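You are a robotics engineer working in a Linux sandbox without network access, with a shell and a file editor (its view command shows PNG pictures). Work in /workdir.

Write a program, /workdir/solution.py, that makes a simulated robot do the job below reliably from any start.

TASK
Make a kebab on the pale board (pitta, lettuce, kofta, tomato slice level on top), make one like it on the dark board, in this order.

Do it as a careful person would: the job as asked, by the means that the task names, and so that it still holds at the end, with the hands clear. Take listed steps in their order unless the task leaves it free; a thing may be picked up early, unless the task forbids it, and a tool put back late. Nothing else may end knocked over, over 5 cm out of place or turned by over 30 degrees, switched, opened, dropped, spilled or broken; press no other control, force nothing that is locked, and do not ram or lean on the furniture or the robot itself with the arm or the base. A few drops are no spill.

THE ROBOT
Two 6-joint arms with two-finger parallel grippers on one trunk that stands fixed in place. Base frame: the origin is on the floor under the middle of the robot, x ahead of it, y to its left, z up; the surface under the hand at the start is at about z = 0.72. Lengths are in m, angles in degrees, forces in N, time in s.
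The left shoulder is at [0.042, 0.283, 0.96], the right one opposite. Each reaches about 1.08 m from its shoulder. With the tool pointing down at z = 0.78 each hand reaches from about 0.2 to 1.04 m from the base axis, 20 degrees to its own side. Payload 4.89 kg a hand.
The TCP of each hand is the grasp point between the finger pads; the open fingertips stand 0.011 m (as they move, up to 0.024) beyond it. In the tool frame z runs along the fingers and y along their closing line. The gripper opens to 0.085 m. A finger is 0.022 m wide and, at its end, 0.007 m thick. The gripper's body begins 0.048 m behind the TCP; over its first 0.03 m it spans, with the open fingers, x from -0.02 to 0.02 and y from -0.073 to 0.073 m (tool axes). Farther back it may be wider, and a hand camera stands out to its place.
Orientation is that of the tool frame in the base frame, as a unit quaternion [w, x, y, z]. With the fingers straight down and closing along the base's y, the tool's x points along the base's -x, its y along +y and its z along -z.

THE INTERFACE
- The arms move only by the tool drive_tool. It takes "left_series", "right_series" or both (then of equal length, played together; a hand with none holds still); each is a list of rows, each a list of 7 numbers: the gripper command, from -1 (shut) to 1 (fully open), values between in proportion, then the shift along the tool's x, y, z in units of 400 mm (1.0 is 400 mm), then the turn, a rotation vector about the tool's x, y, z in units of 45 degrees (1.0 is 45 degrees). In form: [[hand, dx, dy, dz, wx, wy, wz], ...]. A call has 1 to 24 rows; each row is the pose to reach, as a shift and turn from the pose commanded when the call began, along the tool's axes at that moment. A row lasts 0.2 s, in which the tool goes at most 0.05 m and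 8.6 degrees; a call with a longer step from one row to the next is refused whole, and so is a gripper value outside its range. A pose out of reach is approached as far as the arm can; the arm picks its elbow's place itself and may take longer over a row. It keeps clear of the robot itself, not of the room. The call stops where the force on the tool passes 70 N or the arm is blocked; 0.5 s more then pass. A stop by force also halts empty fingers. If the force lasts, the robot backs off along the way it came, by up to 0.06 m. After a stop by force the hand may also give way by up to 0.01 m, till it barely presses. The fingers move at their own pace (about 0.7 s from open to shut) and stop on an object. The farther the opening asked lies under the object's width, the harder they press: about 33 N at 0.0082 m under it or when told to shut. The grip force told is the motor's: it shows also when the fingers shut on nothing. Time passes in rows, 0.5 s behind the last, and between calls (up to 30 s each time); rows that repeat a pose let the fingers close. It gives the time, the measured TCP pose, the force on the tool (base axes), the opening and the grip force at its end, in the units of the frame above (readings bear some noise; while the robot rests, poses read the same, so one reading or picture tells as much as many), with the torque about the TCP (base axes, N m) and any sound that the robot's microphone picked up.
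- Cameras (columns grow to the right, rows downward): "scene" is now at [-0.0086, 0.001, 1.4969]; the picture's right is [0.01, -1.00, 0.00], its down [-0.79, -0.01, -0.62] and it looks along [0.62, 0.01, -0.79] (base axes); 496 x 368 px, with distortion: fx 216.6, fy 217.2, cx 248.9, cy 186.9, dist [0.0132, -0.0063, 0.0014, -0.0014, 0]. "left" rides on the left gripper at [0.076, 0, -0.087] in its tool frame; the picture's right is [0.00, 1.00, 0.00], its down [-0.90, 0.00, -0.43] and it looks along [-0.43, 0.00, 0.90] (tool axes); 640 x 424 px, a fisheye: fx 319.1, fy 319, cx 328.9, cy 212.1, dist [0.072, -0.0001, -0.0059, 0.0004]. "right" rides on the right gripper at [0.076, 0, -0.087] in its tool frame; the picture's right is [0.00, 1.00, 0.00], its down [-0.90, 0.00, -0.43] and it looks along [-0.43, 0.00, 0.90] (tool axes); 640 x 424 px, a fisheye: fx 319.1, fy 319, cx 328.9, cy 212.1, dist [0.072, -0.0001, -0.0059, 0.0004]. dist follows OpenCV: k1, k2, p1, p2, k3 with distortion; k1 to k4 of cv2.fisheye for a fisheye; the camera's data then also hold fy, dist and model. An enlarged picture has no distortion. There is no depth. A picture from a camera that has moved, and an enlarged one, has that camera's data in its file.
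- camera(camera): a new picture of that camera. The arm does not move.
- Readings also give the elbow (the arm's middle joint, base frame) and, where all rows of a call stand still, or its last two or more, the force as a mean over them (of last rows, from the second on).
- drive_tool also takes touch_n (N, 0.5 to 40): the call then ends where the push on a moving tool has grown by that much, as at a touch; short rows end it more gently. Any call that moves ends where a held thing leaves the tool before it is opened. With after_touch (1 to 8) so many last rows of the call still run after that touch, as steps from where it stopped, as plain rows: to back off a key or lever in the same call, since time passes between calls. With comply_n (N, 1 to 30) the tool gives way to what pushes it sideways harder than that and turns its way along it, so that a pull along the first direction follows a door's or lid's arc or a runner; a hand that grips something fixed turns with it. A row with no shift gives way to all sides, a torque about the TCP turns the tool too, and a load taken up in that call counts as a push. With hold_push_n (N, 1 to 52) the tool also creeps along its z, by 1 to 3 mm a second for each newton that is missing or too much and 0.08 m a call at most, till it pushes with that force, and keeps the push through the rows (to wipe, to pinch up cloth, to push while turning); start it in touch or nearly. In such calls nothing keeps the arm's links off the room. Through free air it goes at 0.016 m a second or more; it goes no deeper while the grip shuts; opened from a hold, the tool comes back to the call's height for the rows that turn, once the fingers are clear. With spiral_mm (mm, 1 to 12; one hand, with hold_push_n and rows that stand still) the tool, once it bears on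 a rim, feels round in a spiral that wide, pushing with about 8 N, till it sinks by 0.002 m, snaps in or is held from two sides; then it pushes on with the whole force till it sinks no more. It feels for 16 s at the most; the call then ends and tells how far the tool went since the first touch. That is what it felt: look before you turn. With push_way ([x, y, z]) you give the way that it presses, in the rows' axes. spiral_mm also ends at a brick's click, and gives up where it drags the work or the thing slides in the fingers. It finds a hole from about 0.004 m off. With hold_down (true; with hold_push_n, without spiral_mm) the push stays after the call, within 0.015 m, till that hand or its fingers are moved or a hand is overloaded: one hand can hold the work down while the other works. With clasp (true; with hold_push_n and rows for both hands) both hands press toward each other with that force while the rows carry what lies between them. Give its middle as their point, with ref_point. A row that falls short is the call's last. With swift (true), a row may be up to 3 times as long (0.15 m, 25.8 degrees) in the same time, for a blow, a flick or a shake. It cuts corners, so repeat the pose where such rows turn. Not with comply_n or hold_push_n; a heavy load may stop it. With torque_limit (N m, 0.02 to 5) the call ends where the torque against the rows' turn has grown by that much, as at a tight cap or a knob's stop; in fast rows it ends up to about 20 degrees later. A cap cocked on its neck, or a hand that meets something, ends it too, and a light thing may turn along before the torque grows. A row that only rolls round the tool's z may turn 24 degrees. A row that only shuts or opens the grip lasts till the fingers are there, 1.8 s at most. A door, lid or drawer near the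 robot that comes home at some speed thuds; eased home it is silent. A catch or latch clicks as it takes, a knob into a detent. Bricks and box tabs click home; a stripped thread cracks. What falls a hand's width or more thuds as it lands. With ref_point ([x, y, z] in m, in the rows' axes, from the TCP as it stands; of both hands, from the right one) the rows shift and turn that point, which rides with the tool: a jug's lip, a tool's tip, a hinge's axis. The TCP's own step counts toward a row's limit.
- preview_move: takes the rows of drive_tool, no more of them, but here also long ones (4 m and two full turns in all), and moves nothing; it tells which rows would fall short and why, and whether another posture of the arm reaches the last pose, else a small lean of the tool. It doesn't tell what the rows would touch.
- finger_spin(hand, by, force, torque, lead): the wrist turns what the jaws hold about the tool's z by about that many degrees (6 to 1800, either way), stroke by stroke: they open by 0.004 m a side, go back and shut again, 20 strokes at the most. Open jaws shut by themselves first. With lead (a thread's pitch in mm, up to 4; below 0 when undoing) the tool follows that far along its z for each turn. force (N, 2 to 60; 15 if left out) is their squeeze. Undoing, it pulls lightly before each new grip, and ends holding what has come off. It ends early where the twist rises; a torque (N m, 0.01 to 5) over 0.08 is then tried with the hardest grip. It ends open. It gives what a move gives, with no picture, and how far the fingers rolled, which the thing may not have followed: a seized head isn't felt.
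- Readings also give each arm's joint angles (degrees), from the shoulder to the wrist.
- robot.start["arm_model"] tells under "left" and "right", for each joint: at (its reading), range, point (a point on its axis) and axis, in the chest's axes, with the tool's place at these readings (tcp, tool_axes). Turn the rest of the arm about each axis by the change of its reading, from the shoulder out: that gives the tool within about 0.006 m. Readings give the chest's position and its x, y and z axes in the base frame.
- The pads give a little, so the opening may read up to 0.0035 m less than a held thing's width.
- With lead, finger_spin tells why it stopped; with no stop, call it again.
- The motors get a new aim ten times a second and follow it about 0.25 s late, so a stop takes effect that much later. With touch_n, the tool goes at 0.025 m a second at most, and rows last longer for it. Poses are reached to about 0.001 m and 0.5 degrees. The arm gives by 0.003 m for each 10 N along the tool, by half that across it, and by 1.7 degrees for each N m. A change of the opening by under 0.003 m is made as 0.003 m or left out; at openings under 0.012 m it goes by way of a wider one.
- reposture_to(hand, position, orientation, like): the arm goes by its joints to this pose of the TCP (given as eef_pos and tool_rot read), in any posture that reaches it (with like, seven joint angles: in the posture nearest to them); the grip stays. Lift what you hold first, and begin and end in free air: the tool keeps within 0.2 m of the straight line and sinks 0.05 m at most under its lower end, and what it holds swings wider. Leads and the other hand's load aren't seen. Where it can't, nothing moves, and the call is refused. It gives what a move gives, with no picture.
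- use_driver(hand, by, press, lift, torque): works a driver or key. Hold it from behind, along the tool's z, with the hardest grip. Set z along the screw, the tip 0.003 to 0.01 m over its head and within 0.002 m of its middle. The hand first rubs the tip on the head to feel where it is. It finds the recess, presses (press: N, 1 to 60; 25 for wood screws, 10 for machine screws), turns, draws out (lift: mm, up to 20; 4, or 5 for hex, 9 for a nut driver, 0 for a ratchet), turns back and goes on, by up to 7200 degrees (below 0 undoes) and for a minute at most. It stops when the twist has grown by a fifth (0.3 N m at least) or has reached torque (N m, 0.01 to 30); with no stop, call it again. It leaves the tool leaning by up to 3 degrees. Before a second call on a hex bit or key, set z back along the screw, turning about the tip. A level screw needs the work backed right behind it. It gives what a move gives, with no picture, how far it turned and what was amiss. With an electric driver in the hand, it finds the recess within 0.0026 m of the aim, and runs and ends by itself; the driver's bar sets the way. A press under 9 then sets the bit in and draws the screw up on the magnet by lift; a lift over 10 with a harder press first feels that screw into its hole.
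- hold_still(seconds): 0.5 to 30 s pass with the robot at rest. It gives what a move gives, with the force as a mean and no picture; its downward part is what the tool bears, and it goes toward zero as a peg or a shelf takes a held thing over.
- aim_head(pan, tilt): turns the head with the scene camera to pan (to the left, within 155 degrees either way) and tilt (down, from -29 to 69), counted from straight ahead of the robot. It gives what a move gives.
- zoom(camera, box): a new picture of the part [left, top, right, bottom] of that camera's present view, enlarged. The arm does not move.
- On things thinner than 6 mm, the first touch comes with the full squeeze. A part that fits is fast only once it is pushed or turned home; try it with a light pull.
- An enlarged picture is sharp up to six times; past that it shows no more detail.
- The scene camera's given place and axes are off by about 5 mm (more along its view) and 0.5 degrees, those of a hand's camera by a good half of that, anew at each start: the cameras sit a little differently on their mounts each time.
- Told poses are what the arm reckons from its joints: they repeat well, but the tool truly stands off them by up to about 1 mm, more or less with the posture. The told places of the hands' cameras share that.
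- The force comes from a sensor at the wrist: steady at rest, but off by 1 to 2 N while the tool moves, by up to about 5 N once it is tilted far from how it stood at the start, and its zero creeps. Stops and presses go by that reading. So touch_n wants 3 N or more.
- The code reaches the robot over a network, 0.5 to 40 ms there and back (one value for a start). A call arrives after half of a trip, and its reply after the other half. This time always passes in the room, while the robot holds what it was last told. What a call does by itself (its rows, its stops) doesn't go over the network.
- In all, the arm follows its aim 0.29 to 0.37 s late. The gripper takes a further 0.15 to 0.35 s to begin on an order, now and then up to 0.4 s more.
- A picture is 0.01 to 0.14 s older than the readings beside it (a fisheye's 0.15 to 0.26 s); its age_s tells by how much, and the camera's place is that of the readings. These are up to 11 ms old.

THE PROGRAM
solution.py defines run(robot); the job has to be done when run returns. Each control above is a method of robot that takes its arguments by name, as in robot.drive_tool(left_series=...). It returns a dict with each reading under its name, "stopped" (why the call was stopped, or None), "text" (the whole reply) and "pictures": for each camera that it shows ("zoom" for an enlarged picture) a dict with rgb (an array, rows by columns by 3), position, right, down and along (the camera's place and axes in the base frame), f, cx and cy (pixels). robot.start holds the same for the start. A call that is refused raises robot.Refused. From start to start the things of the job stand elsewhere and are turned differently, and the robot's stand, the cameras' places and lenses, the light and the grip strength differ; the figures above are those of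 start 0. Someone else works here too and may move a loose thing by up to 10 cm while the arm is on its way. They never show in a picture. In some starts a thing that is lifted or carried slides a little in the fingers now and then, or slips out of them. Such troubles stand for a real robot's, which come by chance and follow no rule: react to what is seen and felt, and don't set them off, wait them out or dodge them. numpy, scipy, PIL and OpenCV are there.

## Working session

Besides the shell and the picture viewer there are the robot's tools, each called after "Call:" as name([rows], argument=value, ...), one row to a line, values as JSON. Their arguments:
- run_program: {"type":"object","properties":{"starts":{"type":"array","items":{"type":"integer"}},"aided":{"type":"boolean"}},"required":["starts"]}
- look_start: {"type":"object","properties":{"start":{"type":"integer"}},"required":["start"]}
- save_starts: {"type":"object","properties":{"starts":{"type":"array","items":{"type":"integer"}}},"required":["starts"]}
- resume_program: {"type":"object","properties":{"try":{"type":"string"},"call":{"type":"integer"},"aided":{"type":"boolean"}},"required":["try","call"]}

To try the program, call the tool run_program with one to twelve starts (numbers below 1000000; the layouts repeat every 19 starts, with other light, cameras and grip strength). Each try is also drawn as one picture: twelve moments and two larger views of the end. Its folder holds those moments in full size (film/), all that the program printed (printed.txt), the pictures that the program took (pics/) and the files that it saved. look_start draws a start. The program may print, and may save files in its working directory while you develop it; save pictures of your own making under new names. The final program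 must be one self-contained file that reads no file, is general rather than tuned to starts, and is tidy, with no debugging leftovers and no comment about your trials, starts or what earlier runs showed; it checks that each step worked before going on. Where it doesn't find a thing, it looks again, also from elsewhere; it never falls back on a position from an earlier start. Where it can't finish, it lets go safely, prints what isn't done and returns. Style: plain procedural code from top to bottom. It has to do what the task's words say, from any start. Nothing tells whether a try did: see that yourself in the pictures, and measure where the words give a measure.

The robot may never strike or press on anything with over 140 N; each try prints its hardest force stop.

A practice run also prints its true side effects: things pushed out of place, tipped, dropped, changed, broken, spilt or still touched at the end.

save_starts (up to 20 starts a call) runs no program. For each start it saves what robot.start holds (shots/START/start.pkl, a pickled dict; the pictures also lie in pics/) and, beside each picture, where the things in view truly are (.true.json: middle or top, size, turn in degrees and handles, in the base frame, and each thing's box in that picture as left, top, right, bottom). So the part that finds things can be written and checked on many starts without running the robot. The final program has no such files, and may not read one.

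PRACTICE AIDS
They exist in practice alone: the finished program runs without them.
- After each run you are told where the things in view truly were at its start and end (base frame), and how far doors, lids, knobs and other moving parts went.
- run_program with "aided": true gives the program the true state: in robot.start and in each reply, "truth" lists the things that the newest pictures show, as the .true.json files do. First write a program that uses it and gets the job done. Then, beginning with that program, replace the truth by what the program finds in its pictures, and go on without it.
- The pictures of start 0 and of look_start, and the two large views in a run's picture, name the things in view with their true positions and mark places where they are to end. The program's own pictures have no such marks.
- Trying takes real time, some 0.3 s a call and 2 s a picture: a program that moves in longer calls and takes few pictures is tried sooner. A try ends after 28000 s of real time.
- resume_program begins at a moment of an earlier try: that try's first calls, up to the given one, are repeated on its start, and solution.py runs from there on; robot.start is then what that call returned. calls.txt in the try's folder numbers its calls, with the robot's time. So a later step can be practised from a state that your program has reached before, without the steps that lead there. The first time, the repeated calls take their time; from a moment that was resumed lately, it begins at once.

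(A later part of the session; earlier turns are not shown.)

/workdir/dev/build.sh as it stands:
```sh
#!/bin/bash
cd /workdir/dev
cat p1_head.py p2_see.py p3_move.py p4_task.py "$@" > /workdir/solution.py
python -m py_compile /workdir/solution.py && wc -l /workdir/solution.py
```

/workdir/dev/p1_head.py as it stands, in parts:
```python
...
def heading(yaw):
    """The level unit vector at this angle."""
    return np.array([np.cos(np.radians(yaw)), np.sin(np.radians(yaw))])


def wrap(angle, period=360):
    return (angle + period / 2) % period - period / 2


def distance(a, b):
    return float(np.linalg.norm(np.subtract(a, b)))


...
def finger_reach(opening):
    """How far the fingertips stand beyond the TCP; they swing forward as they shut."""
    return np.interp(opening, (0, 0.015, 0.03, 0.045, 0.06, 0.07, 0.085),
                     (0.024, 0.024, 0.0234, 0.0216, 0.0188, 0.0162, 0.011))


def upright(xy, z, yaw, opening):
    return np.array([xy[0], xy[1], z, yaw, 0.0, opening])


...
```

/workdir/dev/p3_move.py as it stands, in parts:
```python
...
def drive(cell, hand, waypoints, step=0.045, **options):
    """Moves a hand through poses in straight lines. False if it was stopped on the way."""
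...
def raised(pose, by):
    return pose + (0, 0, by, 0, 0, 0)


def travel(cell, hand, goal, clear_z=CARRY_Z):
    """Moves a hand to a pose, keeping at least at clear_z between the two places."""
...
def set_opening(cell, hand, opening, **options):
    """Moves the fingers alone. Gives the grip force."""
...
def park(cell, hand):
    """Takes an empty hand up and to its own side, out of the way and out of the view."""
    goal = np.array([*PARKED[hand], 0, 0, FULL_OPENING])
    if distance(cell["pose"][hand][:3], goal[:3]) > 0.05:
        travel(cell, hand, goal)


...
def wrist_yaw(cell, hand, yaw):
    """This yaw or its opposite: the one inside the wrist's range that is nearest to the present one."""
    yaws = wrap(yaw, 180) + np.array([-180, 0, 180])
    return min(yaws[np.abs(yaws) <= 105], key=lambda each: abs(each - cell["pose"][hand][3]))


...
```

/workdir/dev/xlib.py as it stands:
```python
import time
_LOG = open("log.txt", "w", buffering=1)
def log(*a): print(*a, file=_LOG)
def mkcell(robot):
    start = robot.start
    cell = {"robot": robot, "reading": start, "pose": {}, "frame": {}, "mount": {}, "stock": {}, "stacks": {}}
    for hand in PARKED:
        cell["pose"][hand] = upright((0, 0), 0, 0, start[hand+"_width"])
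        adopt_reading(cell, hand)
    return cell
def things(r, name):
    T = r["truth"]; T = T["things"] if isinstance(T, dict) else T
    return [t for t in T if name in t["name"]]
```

```bash
cd /workdir/dev; cat > e12.py <<'E'
def run(robot):
    cell = mkcell(robot); h = "right"; park(cell, "left")
    board = things(robot.start, "dark board")[0]; bxy = np.array(board["centre"][:2]); byaw = wrap(board["yaw"], 180)
    leaf = min(things(robot.start, "leaf"), key=lambda t: t["centre"][0])
    def see(xy):
        r = robot.camera(camera=h)
        return min(things(r, "leaf"), key=lambda t: distance(t["centre"][:2], xy))
    for k in range(16):
        station, ask = [(0, 0.0755), (-0.038, 0.060), (-0.018, 0.072), (-0.028, 0.067)][k % 4]
        xy = np.array(leaf["centre"][:2]); z = leaf["centre"][2] - 0.008
        p = xy + station * heading(leaf["yaw"] + 180); hy = wrist_yaw(cell, h, leaf["yaw"])
        op = min(ask + 0.018, 0.085)
        over = upright(p, z + 0.025, hy, op)
        travel(cell, h, over)
        drive(cell, h, [raised(over, -0.03)], step=0.003, touch_n=3)
        floor = cell["pose"][h][2]
        drive(cell, h, [raised(over, floor - over[2] + 0.0015 + finger_reach(ask) - finger_reach(op))])
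        f = set_opening(cell, h, ask); w = cell["reading"][h + "_width"]
        at = cell["pose"][h]
        mid = upright(bxy + (at[:2] - xy) @ np.array([heading(byaw - hy), heading(byaw - hy + 90)]), 0.81, byaw, ask)
        path = [raised(at, 0.81 - at[2]), mid] + [mid + np.array([*(s * 0.04 * heading(byaw + 60 * j)), 0, 0, 0, 0]) for j in range(6) for s in (1, -1)] + [mid]
        ok = drive(cell, h, path); t1 = cell["reading"]["t"]
        t = see(bxy); r = cell["reading"]
        log(station, f"floor {(floor - z)*1000:.0f} grip {w*1000:.1f}/{f} ->", "ok" if ok else r["stopped"][11:18] + " LOST", f"{r[h+'_width']*1000:.1f}/{r[h+'_grip_force']}", f"dz {(t['centre'][2] - leaf['centre'][2] - (cell['pose'][h][2] - at[2]))*1000:.0f} tilt {t['tilt']}")
        if ok:
            drive(cell, h, [raised(mid, 0.755 - mid[2])]); drive(cell, h, [raised(mid, 0.739 - mid[2])], step=0.004, touch_n=3); set_opening(cell, h, op)
            drive(cell, h, [raised(cell["pose"][h], 0.06)])
        leaf = see(bxy)
E
./build.sh xlib.py e12.py
```

```text
889 /workdir/solution.py
```

Call:
run_program(starts=[5,8,10,12], aided=true)

```text
start 5: the program ran to its end; ended at 287 s after 178 calls; force stops 0; side effects: none; picture: runs/019_start5/film.png
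truly, at the start (base frame, m): warm pitta middle [0.676, 0.364, 0.751]; warm pitta middle [0.861, 0.327, 0.751]; cos lettuce leaf middle [0.702, -0.382, 0.732], turned -89.0 degrees; cos lettuce leaf middle [0.801, -0.381, 0.732], turned -89.0 degrees; lamb kofta middle [0.549, -0.386, 0.734]; lamb kofta middle [0.62, -0.388, 0.733]; tomato slice middle [0.913, 0.127, 0.729]; tomato slice middle [0.872, 0.062, 0.729]; pale board middle [0.635, 0.163, 0.729], turned 2.0 degrees; dark board middle [0.605, -0.088, 0.729], turned -40.0 degrees; slatted trivet middle [0.676, 0.364, 0.734], turned -97.0 degrees; white fillings tray middle [0.679, -0.384, 0.726], turned -89.0 degrees; slatted trivet middle [0.861, 0.327, 0.734], turned -66.0 degrees; white tomato dish middle [0.893, 0.094, 0.724], turned -122.0 degrees
truly, at the end (base frame, m): warm pitta middle [0.676, 0.364, 0.751]; warm pitta middle [0.861, 0.327, 0.751]; cos lettuce leaf middle [0.594, -0.078, 0.746], turned -41.0 degrees; cos lettuce leaf middle [0.801, -0.381, 0.732], turned -89.0 degrees; lamb kofta middle [0.549, -0.386, 0.734]; lamb kofta middle [0.62, -0.388, 0.733]; tomato slice middle [0.913, 0.127, 0.729]; tomato slice middle [0.872, 0.062, 0.729]; pale board middle [0.635, 0.163, 0.729], turned 2.0 degrees; dark board middle [0.605, -0.088, 0.729], turned -40.0 degrees; white fillings tray middle [0.679, -0.384, 0.726], turned -89.0 degrees; white tomato dish middle [0.893, 0.094, 0.724], turned -122.0 degrees; slatted trivet middle [0.676, 0.364, 0.734], turned -97.0 degrees

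start 8: the program ran to its end; ended at 287 s after 170 calls; force stops 0; side effects: none; picture: runs/019_start8/film.png
truly, at the start (base frame, m): warm pitta middle [0.474, 0.328, 0.751]; warm pitta middle [0.748, 0.235, 0.751]; cos lettuce leaf middle [0.556, -0.409, 0.732], turned -85.0 degrees; cos lettuce leaf middle [0.654, -0.4, 0.732], turned -85.0 degrees; lamb kofta middle [0.403, -0.424, 0.734]; lamb kofta middle [0.475, -0.421, 0.733]; tomato slice middle [0.767, 0.066, 0.729]; tomato slice middle [0.732, -0.001, 0.729]; pale board middle [0.568, 0.085, 0.729], turned -95.0 degrees; dark board middle [0.452, -0.161, 0.729], turned 98.0 degrees; white fillings tray middle [0.533, -0.412, 0.726], turned -85.0 degrees; slatted trivet middle [0.473, 0.327, 0.734], turned -114.0 degrees; slatted trivet middle [0.748, 0.236, 0.734], turned -73.0 degrees; white tomato dish middle [0.749, 0.033, 0.724], turned -117.0 degrees
truly, at the end (base frame, m): warm pitta middle [0.474, 0.328, 0.751]; warm pitta middle [0.748, 0.235, 0.751]; cos lettuce leaf middle [0.452, -0.154, 0.746], turned -79.0 degrees; cos lettuce leaf middle [0.654, -0.4, 0.732], turned -85.0 degrees; lamb kofta middle [0.403, -0.424, 0.734]; lamb kofta middle [0.475, -0.421, 0.733]; tomato slice middle [0.767, 0.066, 0.729]; tomato slice middle [0.732, -0.001, 0.729]; pale board middle [0.568, 0.085, 0.729], turned -95.0 degrees; dark board middle [0.452, -0.161, 0.729], turned 98.0 degrees; white fillings tray middle [0.533, -0.412, 0.726], turned -85.0 degrees; slatted trivet middle [0.473, 0.327, 0.734], turned -114.0 degrees; white tomato dish middle [0.749, 0.033, 0.724], turned -117.0 degrees

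start 10: the program ran to its end; ended at 288 s after 175 calls; force stops 0; side effects: none; picture: runs/019_start10/film.png
truly, at the start (base frame, m): warm pitta middle [0.615, 0.415, 0.751]; warm pitta middle [0.794, 0.447, 0.751]; cos lettuce leaf middle [0.768, -0.316, 0.732], turned -87.0 degrees; cos lettuce leaf middle [0.867, -0.311, 0.732], turned -87.0 degrees; lamb kofta middle [0.615, -0.327, 0.734]; lamb kofta middle [0.686, -0.326, 0.733]; tomato slice middle [0.837, -0.002, 0.729]; tomato slice middle [0.873, -0.069, 0.729]; pale board middle [0.596, 0.194, 0.729], turned 122.0 degrees; dark board middle [0.592, -0.071, 0.729], turned 163.0 degrees; slatted trivet middle [0.614, 0.415, 0.734], turned -116.0 degrees; slatted trivet middle [0.794, 0.447, 0.734], turned -78.0 degrees; white fillings tray middle [0.745, -0.319, 0.726], turned -87.0 degrees; white tomato dish middle [0.855, -0.036, 0.724], turned -61.0 degrees
truly, at the end (base frame, m): warm pitta middle [0.615, 0.415, 0.751]; warm pitta middle [0.794, 0.447, 0.751]; cos lettuce leaf middle [0.593, -0.072, 0.746], turned -18.0 degrees; cos lettuce leaf middle [0.867, -0.311, 0.732], turned -87.0 degrees; lamb kofta middle [0.615, -0.327, 0.734]; lamb kofta middle [0.686, -0.326, 0.733]; tomato slice middle [0.837, -0.002, 0.729]; tomato slice middle [0.873, -0.069, 0.729]; pale board middle [0.596, 0.194, 0.729], turned 122.0 degrees; dark board middle [0.592, -0.071, 0.729], turned 163.0 degrees; white tomato dish middle [0.855, -0.036, 0.724], turned -61.0 degrees; white fillings tray middle [0.745, -0.319, 0.726], turned -87.0 degrees; slatted trivet middle [0.614, 0.415, 0.734], turned -116.0 degrees

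start 12: the program ran to its end; ended at 331 s after 190 calls; force stops 0; side effects: none; picture: runs/019_start12/film.png
truly, at the start (base frame, m): warm pitta middle [0.572, 0.267, 0.751]; warm pitta middle [0.826, 0.259, 0.751]; cos lettuce leaf middle [0.708, -0.441, 0.732], turned -110.0 degrees; cos lettuce leaf middle [0.801, -0.475, 0.732], turned -110.0 degrees; lamb kofta middle [0.563, -0.39, 0.734]; lamb kofta middle [0.629, -0.418, 0.733]; tomato slice middle [0.846, -0.039, 0.729]; tomato slice middle [0.831, -0.113, 0.729]; pale board middle [0.572, 0.072, 0.729], turned -174.0 degrees; dark board middle [0.558, -0.138, 0.729], turned -83.0 degrees; white fillings tray middle [0.686, -0.434, 0.726], turned -110.0 degrees; slatted trivet middle [0.571, 0.266, 0.734], turned -110.0 degrees; slatted trivet middle [0.826, 0.26, 0.734], turned -58.0 degrees; white tomato dish middle [0.839, -0.076, 0.724], turned -102.0 degrees
truly, at the end (base frame, m): warm pitta middle [0.572, 0.267, 0.751]; warm pitta middle [0.826, 0.259, 0.751]; cos lettuce leaf middle [0.559, -0.138, 0.746], turned 97.0 degrees; cos lettuce leaf middle [0.801, -0.475, 0.732], turned -110.0 degrees; lamb kofta middle [0.563, -0.39, 0.734]; lamb kofta middle [0.632, -0.423, 0.733]; tomato slice middle [0.846, -0.039, 0.729]; tomato slice middle [0.831, -0.113, 0.729]; pale board middle [0.572, 0.072, 0.729], turned -174.0 degrees; dark board middle [0.558, -0.138, 0.729], turned -83.0 degrees; white tomato dish middle [0.839, -0.076, 0.724], turned -102.0 degrees; white fillings tray middle [0.686, -0.434, 0.726], turned -110.0 degrees; slatted trivet middle [0.571, 0.266, 0.734], turned -110.0 degrees
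```

```bash
cd /workdir/runs; for s in 5 8 10 12; do echo == $s; cat 019_start$s/log.txt | sed 's/floor /f/; s/grip //; s/tilt /t/' | paste - - ; done
```

```text
== 5
0 f0 78.4/3.7 -> ok 78.0/3.5 dz -3 t0	-0.038 f0 63.2/4.9 -> row 11  LOST 60.5/0.1 dz -70 t1
-0.018 f-0 75.3/4.8 -> ok 74.9/3.6 dz -2 t2	-0.028 f-0 69.8/5.0 -> row 5 ( LOST 66.7/0.1 dz -71 t1
0 f-0 78.0/3.8 -> ok 77.2/2.3 dz -3 t4	-0.038 f0 63.2/5.6 -> ok 62.8/5.3 dz -1 t1
-0.018 f-0 75.3/5.2 -> ok 74.5/4.0 dz -3 t3	-0.028 f-0 71.0/6.0 -> ok 70.6/5.7 dz -1 t1
0 f-0 78.0/4.5 -> ok 77.6/4.3 dz -1 t1	-0.038 f0 62.8/4.5 -> ok 62.8/4.4 dz -0 t1
-0.018 f-0 75.3/5.5 -> ok 75.3/5.6 dz -2 t0	-0.028 f-0 70.6/6.1 -> row 5 ( LOST 67.1/0.0 dz -71 t0
0 f-0 78.0/3.3 -> ok 78.0/2.7 dz -2 t1	-0.038 f-0 64.0/6.9 -> ok 63.6/6.0 dz -2 t1
-0.018 f0 75.3/6.1 -> ok 74.5/4.6 dz -1 t3	-0.028 f-0 71.4/7.5 -> ok 71.0/6.8 dz -2 t1
== 8
0 f-1 77.9/3.6 -> ok 77.7/3.5 dz -4 t1	-0.038 f0 63.2/5.9 -> row 17  LOST 60.1/0.0 dz -70 t2
-0.018 f-0 75.2/5.7 -> ok 73.9/4.2 dz -4 t10	-0.028 f-0 70.3/5.1 -> ok 69.9/4.4 dz -1 t0
0 f-0 77.7/4.9 -> ok 77.7/3.9 dz -2 t1	-0.038 f-0 63.2/6.0 -> row 5 ( LOST 60.5/0.0 dz -71 t2
-0.018 f-0 75.2/5.4 -> ok 74.8/4.4 dz -2 t1	-0.028 f-0 70.3/6.0 -> row 5 ( LOST 67.2/0.0 dz -71 t1
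0 f-0 77.7/4.2 -> ok 77.7/3.6 dz -2 t0	-0.038 f-0 62.8/5.2 -> ok 62.8/5.0 dz -2 t1
-0.018 f-0 75.2/5.9 -> ok 74.8/5.3 dz -2 t0	-0.028 f-1 69.9/4.8 -> row 9 ( LOST 67.2/0.1 dz -71 t0
0 f-0 77.9/3.6 -> ok 77.9/3.3 dz -2 t1	-0.038 f-0 63.2/4.8 -> row 13  LOST 60.5/0.1 dz -70 t1
-0.018 f-0 75.2/5.2 -> ok 75.2/4.9 dz -2 t1	-0.028 f-0 69.9/5.6 -> ok 69.9/5.0 dz -2 t0
== 10
0 f-1 76.6/9.2 -> ok 75.9/7.4 dz -3 t0	-0.038 f-0 62.7/9.6 -> row 13  LOST 59.7/0.2 dz -71 t1
-0.018 f-0 73.6/1.2 -> ok 73.6/1.9 dz 0 t0	-0.028 f-0 68.3/2.1 -> row 4 ( LOST 67.3/0.0 dz -71 t0
0 f-0 76.6/0.1 -> ok 76.6/0.2 dz 0 t1	-0.038 f-0 60.7/4.4 -> ok 60.7/4.0 dz -1 t1
-0.018 f-0 72.9/2.1 -> row 5 ( LOST 71.9/0.1 dz -71 t1	-0.028 f-0 68.0/2.4 -> row 5 ( LOST 66.7/0.0 dz -71 t0
0 f-0 76.6/0.9 -> ok 76.6/1.1 dz -1 t0	-0.038 f-0 61.7/2.7 -> ok 61.1/2.7 dz -1 t1
-0.018 f-0 72.3/3.5 -> ok 72.3/3.3 dz -2 t1	-0.028 f-0 68.0/2.3 -> ok 68.0/3.1 dz -1 t1
0 f-0 75.9/1.4 -> ok 75.9/1.1 dz -1 t1	-0.038 f-0 60.7/4.5 -> ok 60.4/3.7 dz -2 t1
-0.018 f-1 72.9/2.8 -> ok 72.3/2.3 dz -1 t2	-0.028 f-0 68.6/3.8 -> ok 68.6/3.3 dz -1 t1
== 12
0 f0 78.0/3.7 -> row 10  LOST 75.5/0.0 dz -71 t10	-0.038 f-5 60.7/0.9 -> ok 60.5/0.1 dz -76 t14
-0.018 f-5 72.7/0.3 -> ok 72.5/0.0 dz -76 t0	-0.028 f0 69.3/4.2 -> ok 68.8/3.2 dz -1 t1
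0 f0 76.5/2.6 -> ok 76.0/1.4 dz -1 t0	-0.038 f1 61.5/3.5 -> ok 61.5/3.0 dz -1 t1
-0.018 f0 73.5/3.8 -> ok 73.5/2.4 dz -0 t1	-0.028 f0 68.8/3.7 -> ok 68.8/2.9 dz -1 t1
0 f0 76.5/0.4 -> ok 76.5/1.1 dz -1 t0	-0.038 f0 61.5/3.0 -> ok 61.5/3.0 dz -1 t1
-0.018 f0 73.5/3.0 -> ok 73.5/2.7 dz -1 t1	-0.028 f0 68.8/4.4 -> ok 68.8/3.5 dz -0 t0
0 f0 76.0/0.3 -> ok 76.5/1.1 dz -1 t0	-0.038 f0 62.0/3.4 -> ok 62.0/3.4 dz -1 t1
-0.018 f0 73.2/2.3 -> ok 73.2/1.9 dz -1 t1	-0.028 f0 68.5/2.6 -> ok 68.5/2.8 dz -0 t1
```

```bash
cd /workdir/dev; cat build.sh; cat p1_head.py p2_see.py
```

```text
#!/bin/bash
cd /workdir/dev
cat p1_head.py p2_see.py p3_move.py p4_task.py "$@" > /workdir/solution.py
python -m py_compile /workdir/solution.py && wc -l /workdir/solution.py
"""Makes a kebab on the pale board, then one like it on the dark board.

A hand's pose is an array [x, y, z, yaw, lean, opening]: the point midway between the fingertips,
the turn about the vertical and the lean about the tool's x axis in degrees, and the opening.
A thing is a dict of its kind, its middle "xy", its "yaw" and the height "z" on which it rests.
"cell" is a dict of the robot and of all that is known about it and about the table.
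"""
from functools import lru_cache
from itertools import product

import cv2
import numpy as np
from scipy.ndimage import binary_dilation, map_coordinates
from scipy.spatial.transform import Rotation

BOARDS = ("pale board", "dark board")
LAYERS = ("pitta", "lettuce", "kofta", "tomato")
ATTEMPTS = 8
LEAST_FIT = 0.33

# Heights in the base frame.
TABLE_Z = 0.72
TRAY_Z = TABLE_Z + 0.004
TRIVET_Z = TABLE_Z + 0.028
CARRY_Z = TABLE_Z + 0.10
HANG_Z = TABLE_Z + 0.235

PARKED = {"left": (0.45, 0.56, 1.0), "right": (0.45, -0.56, 1.0)}
TABLE_MIDDLE = np.array([0.65, -0.03])
FULL_OPENING = 0.085

# For each kind: half length, half width and squareness of its outline, the height of that
# outline over what it rests on, and by how much it raises the next layer.
SIZES = {
    "pale board": (0.105, 0.070, 30, 0.018, 0.018),
    "dark board": (0.105, 0.070, 30, 0.018, 0.018),
    "pitta": (0.0845, 0.0545, 2.1, 0.004, 0.007),
    "lettuce": (0.080, 0.042, 2, 0.011, 0.0045),
    "kofta": (0.067, 0.023, 4, 0.010, 0.018),
    "tomato": (0.0225, 0.0225, 2, 0.006, 0.008),
}
# Half of a leaf's green blade, from the notch of its white stalk to its tip.
BLADE = [(-0.030, 0.002), (-0.058, 0.018), (-0.050, 0.024), (-0.040, 0.029), (-0.020, 0.036), (0.0, 0.041),
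         (0.020, 0.042), (0.040, 0.040), (0.060, 0.029), (0.070, 0.018), (0.079, 0.002)]

# The grips on each filling: the place along it, the turn of the hand, its width there and a drawback.
GRIPS = {
    "lettuce": [(-0.038, 0, 0.063, 0), (-0.05, 0, 0.058, 0.1), (-0.06, 0, 0.049, 0.2), (-0.07, 0, 0.038, 0.35),
                (0, 0, 0.08, 0.5), (0.058, 0, 0.07, 0.6)],
    "kofta": [(0, 0, 0.042, 0), (0.02, 0, 0.042, 0.4), (-0.02, 0, 0.042, 0.4)],
    "tomato": [(0, turn, 0.045, abs(turn) / 300) for turn in (0, 30, -30, 60, -60, 90)],
}
# For each filling: how far it surely gives in a light squeeze, the force at which the squeeze ends,
# and the fingertips' height over its underside.
SQUEEZES = {"lettuce": (0.0, 3.5, 0.0015), "kofta": (0.006, 3.2, 0.004), "tomato": (0.0025, 2.5, 0.0015)}
# How far each layer may lie from the middle of the one below, along it and across it.
TOLERANCE = {"pitta": (0.02, 0.016), "lettuce": (0.02, 0.012), "kofta": (0.02, 0.012), "tomato": (0.02, 0.007)}

# Colours relative to the table's, so that light and colour cast drop out:
# mean and spread of log(red / green), log(blue / green) and log(green).
COLOURS = [
    ("table", (0.00, 0.00, -0.15), (0.06, 0.06, 0.50)),
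    ("china", (0.225, -0.235, 0.35), (0.03, 0.035, 0.30)),
    ("china", (0.23, -0.34, 0.22), (0.022, 0.055, 0.20)),
    ("trivet", (0.50, -0.60, -0.15), (0.05, 0.07, 0.20)),
    ("pale board", (0.38, -0.46, 0.27), (0.03, 0.05, 0.13)),
    ("dark board", (0.42, -0.33, -0.20), (0.04, 0.03, 0.22)),
    ("dark board", (0.33, -0.28, 0.12), (0.03, 0.025, 0.15)),
    ("pitta", (0.31, -0.355, 0.59), (0.04, 0.055, 0.10)),
    ("lettuce", (0.17, -0.72, 0.50), (0.05, 0.10, 0.30)),
    ("kofta", (0.43, -0.42, 0.00), (0.035, 0.04, 0.16)),
    ("tomato", (0.90, -0.48, -0.15), (0.17, 0.18, 0.35)),
]


# ---------------------------------------------------------------- geometry

def heading(yaw):
    """The level unit vector at this angle."""
    return np.array([np.cos(np.radians(yaw)), np.sin(np.radians(yaw))])


def wrap(angle, period=360):
    return (angle + period / 2) % period - period / 2


def distance(a, b):
    return float(np.linalg.norm(np.subtract(a, b)))


def outline(kind):
    """The outline of a kind as a polygon, with its length along x."""
    if kind == "lettuce":
        return np.array(BLADE + [(x, -y) for x, y in reversed(BLADE)])
    length, width, squareness = SIZES[kind][:3]
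    rays = heading(np.arange(0, 360, 2)).T
    return rays / np.linalg.norm(rays / (length, width), ord=squareness, axis=1, keepdims=True)


def offset_from(thing, xy):
    """Points along and across a thing, counted from its middle."""
    return (xy - thing["xy"]) @ np.array([heading(thing["yaw"]), heading(thing["yaw"] + 90)]).T


def point_on(thing, along, across):
    return thing["xy"] + along * heading(thing["yaw"]) + across * heading(thing["yaw"] + 90)


def carried(thing, before, after):
    """A thing as it lies once what carries it has gone from one place and yaw to another."""
    return dict(thing, xy=point_on(after, *offset_from(before, thing["xy"])),
                yaw=thing["yaw"] + after["yaw"] - before["yaw"], z=thing["z"] + after["z"] - before["z"])


def place_of(pose):
    return {"xy": pose[:2], "z": pose[2], "yaw": pose[3]}


def covers(thing, xy, margin=0.0):
    length, width, squareness = SIZES[thing["kind"]][:3]
    return np.linalg.norm(offset_from(thing, xy) / (length + margin, width + margin), ord=squareness, axis=-1) < 1


def top_of(thing):
    return thing["z"] + SIZES[thing["kind"]][4]


def finger_reach(opening):
    """How far the fingertips stand beyond the TCP; they swing forward as they shut."""
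    return np.interp(opening, (0, 0.015, 0.03, 0.045, 0.06, 0.07, 0.085),
                     (0.024, 0.024, 0.0234, 0.0216, 0.0188, 0.0162, 0.011))


def upright(xy, z, yaw, opening):
    return np.array([xy[0], xy[1], z, yaw, 0.0, opening])


def leaning(xy, z, azimuth, lean, opening):
    """The pose that points along an azimuth with the inner edge of its lower fingertip at a place."""
    forward, up = opening / 2 * heading(abs(lean))
    return np.array([*(xy + forward * heading(azimuth)), z + up, wrap(azimuth - 90 * np.sign(lean)), lean, opening])


def tool_frame(pose):
    """The TCP's position and rotation matrix for a pose."""
    axes = Rotation.from_euler("ZX", pose[3:5], degrees=True).as_matrix() @ np.diag([-1.0, 1.0, -1.0])
    return pose[:3] - finger_reach(pose[5]) * axes[:, 2], axes


def read_frame(reading, hand):
    """The TCP's position and rotation matrix in a reading."""
    quaternion = np.roll(reading[hand + "_tool_rot"], -1)
    return np.array(reading[hand + "_eef_pos"]), Rotation.from_quat(quaternion).as_matrix()


# ---------------------------------------------------------------- seeing

def project(picture, points):
    """The pixels (column, row) at which points of the base frame appear."""
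    rays = np.asarray(points) - picture["position"]
    x, y, z = rays @ picture["right"], rays @ picture["down"], rays @ picture["along"]
    dist = picture.get("dist")
    if picture.get("model") == "fisheye":
        radius = np.hypot(x, y) + 1e-9
        angle = np.arctan2(radius, z)
        scale = angle * np.polyval([*dist[::-1], 1], angle ** 2) / radius
    else:
        scale = 1 / np.maximum(z, 1e-3)
        if dist is not None:
            scale = scale * np.polyval([dist[1], dist[0], 1], (x * x + y * y) * scale ** 2)
    return np.stack([picture["cx"] + picture["f"] * x * scale,
                     picture["cy"] + picture.get("fy", picture["f"]) * y * scale], axis=-1)


def level_grid(middle, half, pitch, z):
    """Points of a level square; rows run along y, columns along x."""
    steps = np.arange(-round(half / pitch), round(half / pitch) + 1) * pitch
    x, y = np.meshgrid(middle[0] + steps, middle[1] + steps)
    return np.stack([x, y, np.full_like(x, z)], axis=-1)


def sample(picture, image, points):
    """The values of an image, laid over the picture, at a 2-D array of points; 0 outside."""
    pixels = project(picture, points).astype(np.float32)
    return cv2.remap(image, pixels[..., 0], pixels[..., 1], cv2.INTER_LINEAR)


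def table_colour(picture):
    """The colour in which a camera sees the blue table."""
    rgb = sample(picture, picture["rgb"], level_grid(TABLE_MIDDLE, 0.4, 0.01, TABLE_Z)).reshape(-1, 3).astype(float)
    blue = (rgb[:, 2] > 1.12 * rgb[:, 0]) & (rgb[:, 2] > rgb[:, 1])
    return np.median(rgb[blue] if blue.any() else rgb, axis=0)


def mount_error(reading, hand):
    """How far a hand's camera sits off its told place (tool axes), from the fingers' light flanks."""
    picture = reading["pictures"][hand]
    position, axes = read_frame(reading, hand)
    grey = cv2.GaussianBlur(picture["rgb"].mean(axis=2), (0, 0), 1.0)
    inner, outer, root = reading[hand + "_width"] / 2 + 0.002, reading[hand + "_width"] / 2 + 0.007, -0.0265
    marks = []
    for side in (-1, 1):
        for light in (-1, 1):
            inset = 0.0007 * light
            marks += [(0.011, side * y, z, light) for y in (inner + inset, outer - inset)
                      for z in np.linspace(-0.024, 0, 9)]
            marks += [(0.011, side * y, root + inset, light) for y in np.linspace(inner + 0.001, outer - 0.001, 6)]
    marks = np.array(marks)
    best = np.zeros(3)
    for span, count in ((0.011, 27), (0.001, 11)):
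        steps = np.linspace(-span, span, count)
        shifts = best + np.stack(np.meshgrid(steps, steps, steps), axis=-1).reshape(-1, 3)
        pixels = project(picture, position + (marks[:, :3] - shifts[:, None]) @ axes.T)
        contrast = map_coordinates(grey, [pixels[..., 1], pixels[..., 0]], order=1) @ marks[:, 3]
        best = shifts[contrast.argmax()]
    return best


def gripper_mask(picture, reading, hand):
    """1 where a hand's camera sees past its own gripper, else 0."""
    position, axes = read_frame(reading, hand)
    half = reading[hand + "_width"] / 2
    tip = finger_reach(2 * half)
    mask = np.ones(picture["rgb"].shape[:2], np.uint8)
    for side in (-1, 1):
        sections = [(0.011, half, half + 0.008, tip), (0.011, half, half + 0.012, tip - 0.036),
                    (0.016, half - 0.004, half + 0.021, tip - 0.046), (0.020, 0.005, half + 0.03, -0.058)]
        for pair in zip(sections, sections[1:]):
            corners = [(x, side * y, z) for depth, near, far, z in pair for x in (-depth, depth) for y in (near, far)]
            pixels = project(picture, position + np.array(corners) @ axes.T)
            cv2.fillConvexPoly(mask, cv2.convexHull(pixels.round().astype(np.int32)), 0)
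    return cv2.erode(mask, np.ones((5, 5), np.uint8))


def colour_features(rgb, table_rgb):
    red, green, blue = np.moveaxis(np.log(np.clip(rgb, 1, 255) / table_rgb).astype(np.float32), -1, 0)
    return red - green, blue - green, green


def classify(picture, mask=1):
    """Adds to a picture an image for each colour: +1 where it is, -1 where it is not, 0 where hidden."""
    table_rgb = table_colour(picture)
    features = colour_features(cv2.GaussianBlur(picture["rgb"].astype(np.float32), (0, 0), 1.0), table_rgb)
    weights = {}
    for name, (red, blue, level), spreads in COLOURS:
        means = colour_features(table_rgb * np.exp([level + red, level, level + blue]), table_rgb)
        misfit = sum(((value - mean) / spread) ** 2 for value, mean, spread in zip(features, means, spreads))
        weights[name] = weights.get(name, 0) + (1 + misfit / 6) ** -5
    total = sum(weights.values()) + 1e-4
    weights["kofta"] += 0.5 * weights["dark board"] + 0.3 * weights["pale board"]  # its shade and its shine
    return dict(picture, evidence={name: ((2 * weight / total - 1) * mask).astype(np.float32)
                                   for name, weight in weights.items()})


@lru_cache(maxsize=None)
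def template(kind, pitch):
    """Weights that add up to +1/2 on a band inside a kind's outline and to -1/2 on one outside."""
    half = int((np.linalg.norm(outline(kind), axis=1).max() + 0.012) / pitch)
    fine = np.zeros((8 * half + 4, 8 * half + 4), np.uint8)
    cv2.fillPoly(fine, [np.round((outline(kind) * 4 / pitch + 4 * half + 1.5) * 16).astype(np.int32)], 1, shift=4)
    depth = (cv2.distanceTransform(fine, cv2.DIST_L2, 5) - cv2.distanceTransform(1 - fine, cv2.DIST_L2, 5)) * pitch / 4
    inside, outside = (depth > 0) & (depth < 0.014), (depth < 0) & (depth > -0.008)
    weights = (inside / inside.sum() - outside / outside.sum()).astype(np.float32)
    return 8 * cv2.resize(weights, None, fx=0.25, fy=0.25, interpolation=cv2.INTER_AREA)


def match(view, kind, z, middle, reach, pitch, yaws, but):
    """For each place within reach of a middle: the place, how well the kind fits there and at which yaw."""
    weights = template(kind, pitch)
    half = weights.shape[0] // 2
    grid = level_grid(middle, (round(reach / pitch) + half) * pitch, pitch, z + SIZES[kind][3])
    evidence = sample(view, view["evidence"][kind], grid)
    for other in but:
        evidence[covers(other, grid[..., :2], 0.006)] = -1
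    fits = np.array([cv2.matchTemplate(
        evidence, cv2.warpAffine(weights, cv2.getRotationMatrix2D((half, half), -float(yaw), 1), weights.shape),
        cv2.TM_CCORR) for yaw in yaws])
    return grid[half:-half, half:-half, :2].reshape(-1, 2), fits.max(axis=0).ravel(), yaws[fits.argmax(axis=0).ravel()]


def locate(view, kind, z, near, reach, but=()):
    """The thing of this kind near a place, other than the things "but"; None if none is seen."""
    yaws = np.arange(0, {"tomato": 1, "lettuce": 360}.get(kind, 180), 6.0)
    places, fits, yaws = match(view, kind, z, near, reach, 0.003, yaws, but)
    best = np.argmax(fits - 0.25 * np.linalg.norm(places - near, axis=1) / max(reach, 0.12))
    places, fits, yaws = match(view, kind, z, places[best], 0.006, 0.001, yaws[best] + np.arange(-6.0, 7.0), but)
    best = fits.argmax()
    if fits[best] < LEAST_FIT:
        return None
    return {"kind": kind, "xy": places[best], "yaw": yaws[best], "z": z, "fit": float(fits[best])}


def clutter(view, thing):
    """A function that tells which share of some points near a thing is not on bare table or bare china."""
    grid = level_grid(thing["xy"], 0.11, 0.001, thing["z"] + 0.004)
    table, china = (sample(view, view["evidence"][name], grid) > 0 for name in ("table", "china"))
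    taken = ~(table | (china & ~binary_dilation(table, iterations=6)))
    return lambda xy: map_coordinates(taken.astype(float), ((xy - grid[0, 0, :2]) / 0.001).T[::-1], order=1).mean()


def table_beside(view, rim, azimuth, z):
    """Whether there is bare table where a finger comes in along an azimuth toward a point of a rim."""
    out, across = np.meshgrid(np.linspace(0.007, 0.03, 11), np.linspace(-0.017, 0.017, 15))
    xy = rim - out[..., None] * heading(azimuth) + across[..., None] * heading(azimuth + 90)
    return np.mean(sample(view, view["evidence"]["table"], np.dstack([xy, np.full_like(out, z)])) > 0) > 0.97


def measure_rim(views, middle, azimuth):
    """The distance from a pitta's middle back along an azimuth to its rim, and the rim's height.

    The rim's height is the one at which two views agree on that distance.
    """
    heights = np.arange(TABLE_Z - 0.01, TABLE_Z + 0.05, 0.001)
    out, z = np.meshgrid(np.arange(0.03, 0.125, 0.0005), heights)
    radii = []
    for view in views:
        table = 0
        for across in np.linspace(-0.008, 0.008, 5):
            xy = middle - out[..., None] * heading(azimuth) + across * heading(azimuth + 90)
            table = table + sample(view, view["evidence"]["table"], np.dstack([xy, z]))
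        radii.append(out[0, np.cumsum(table, axis=1).argmin(axis=1)])
    best = np.abs(radii[0] - radii[1]).argmin()
    return radii[0][best], heights[best]
```

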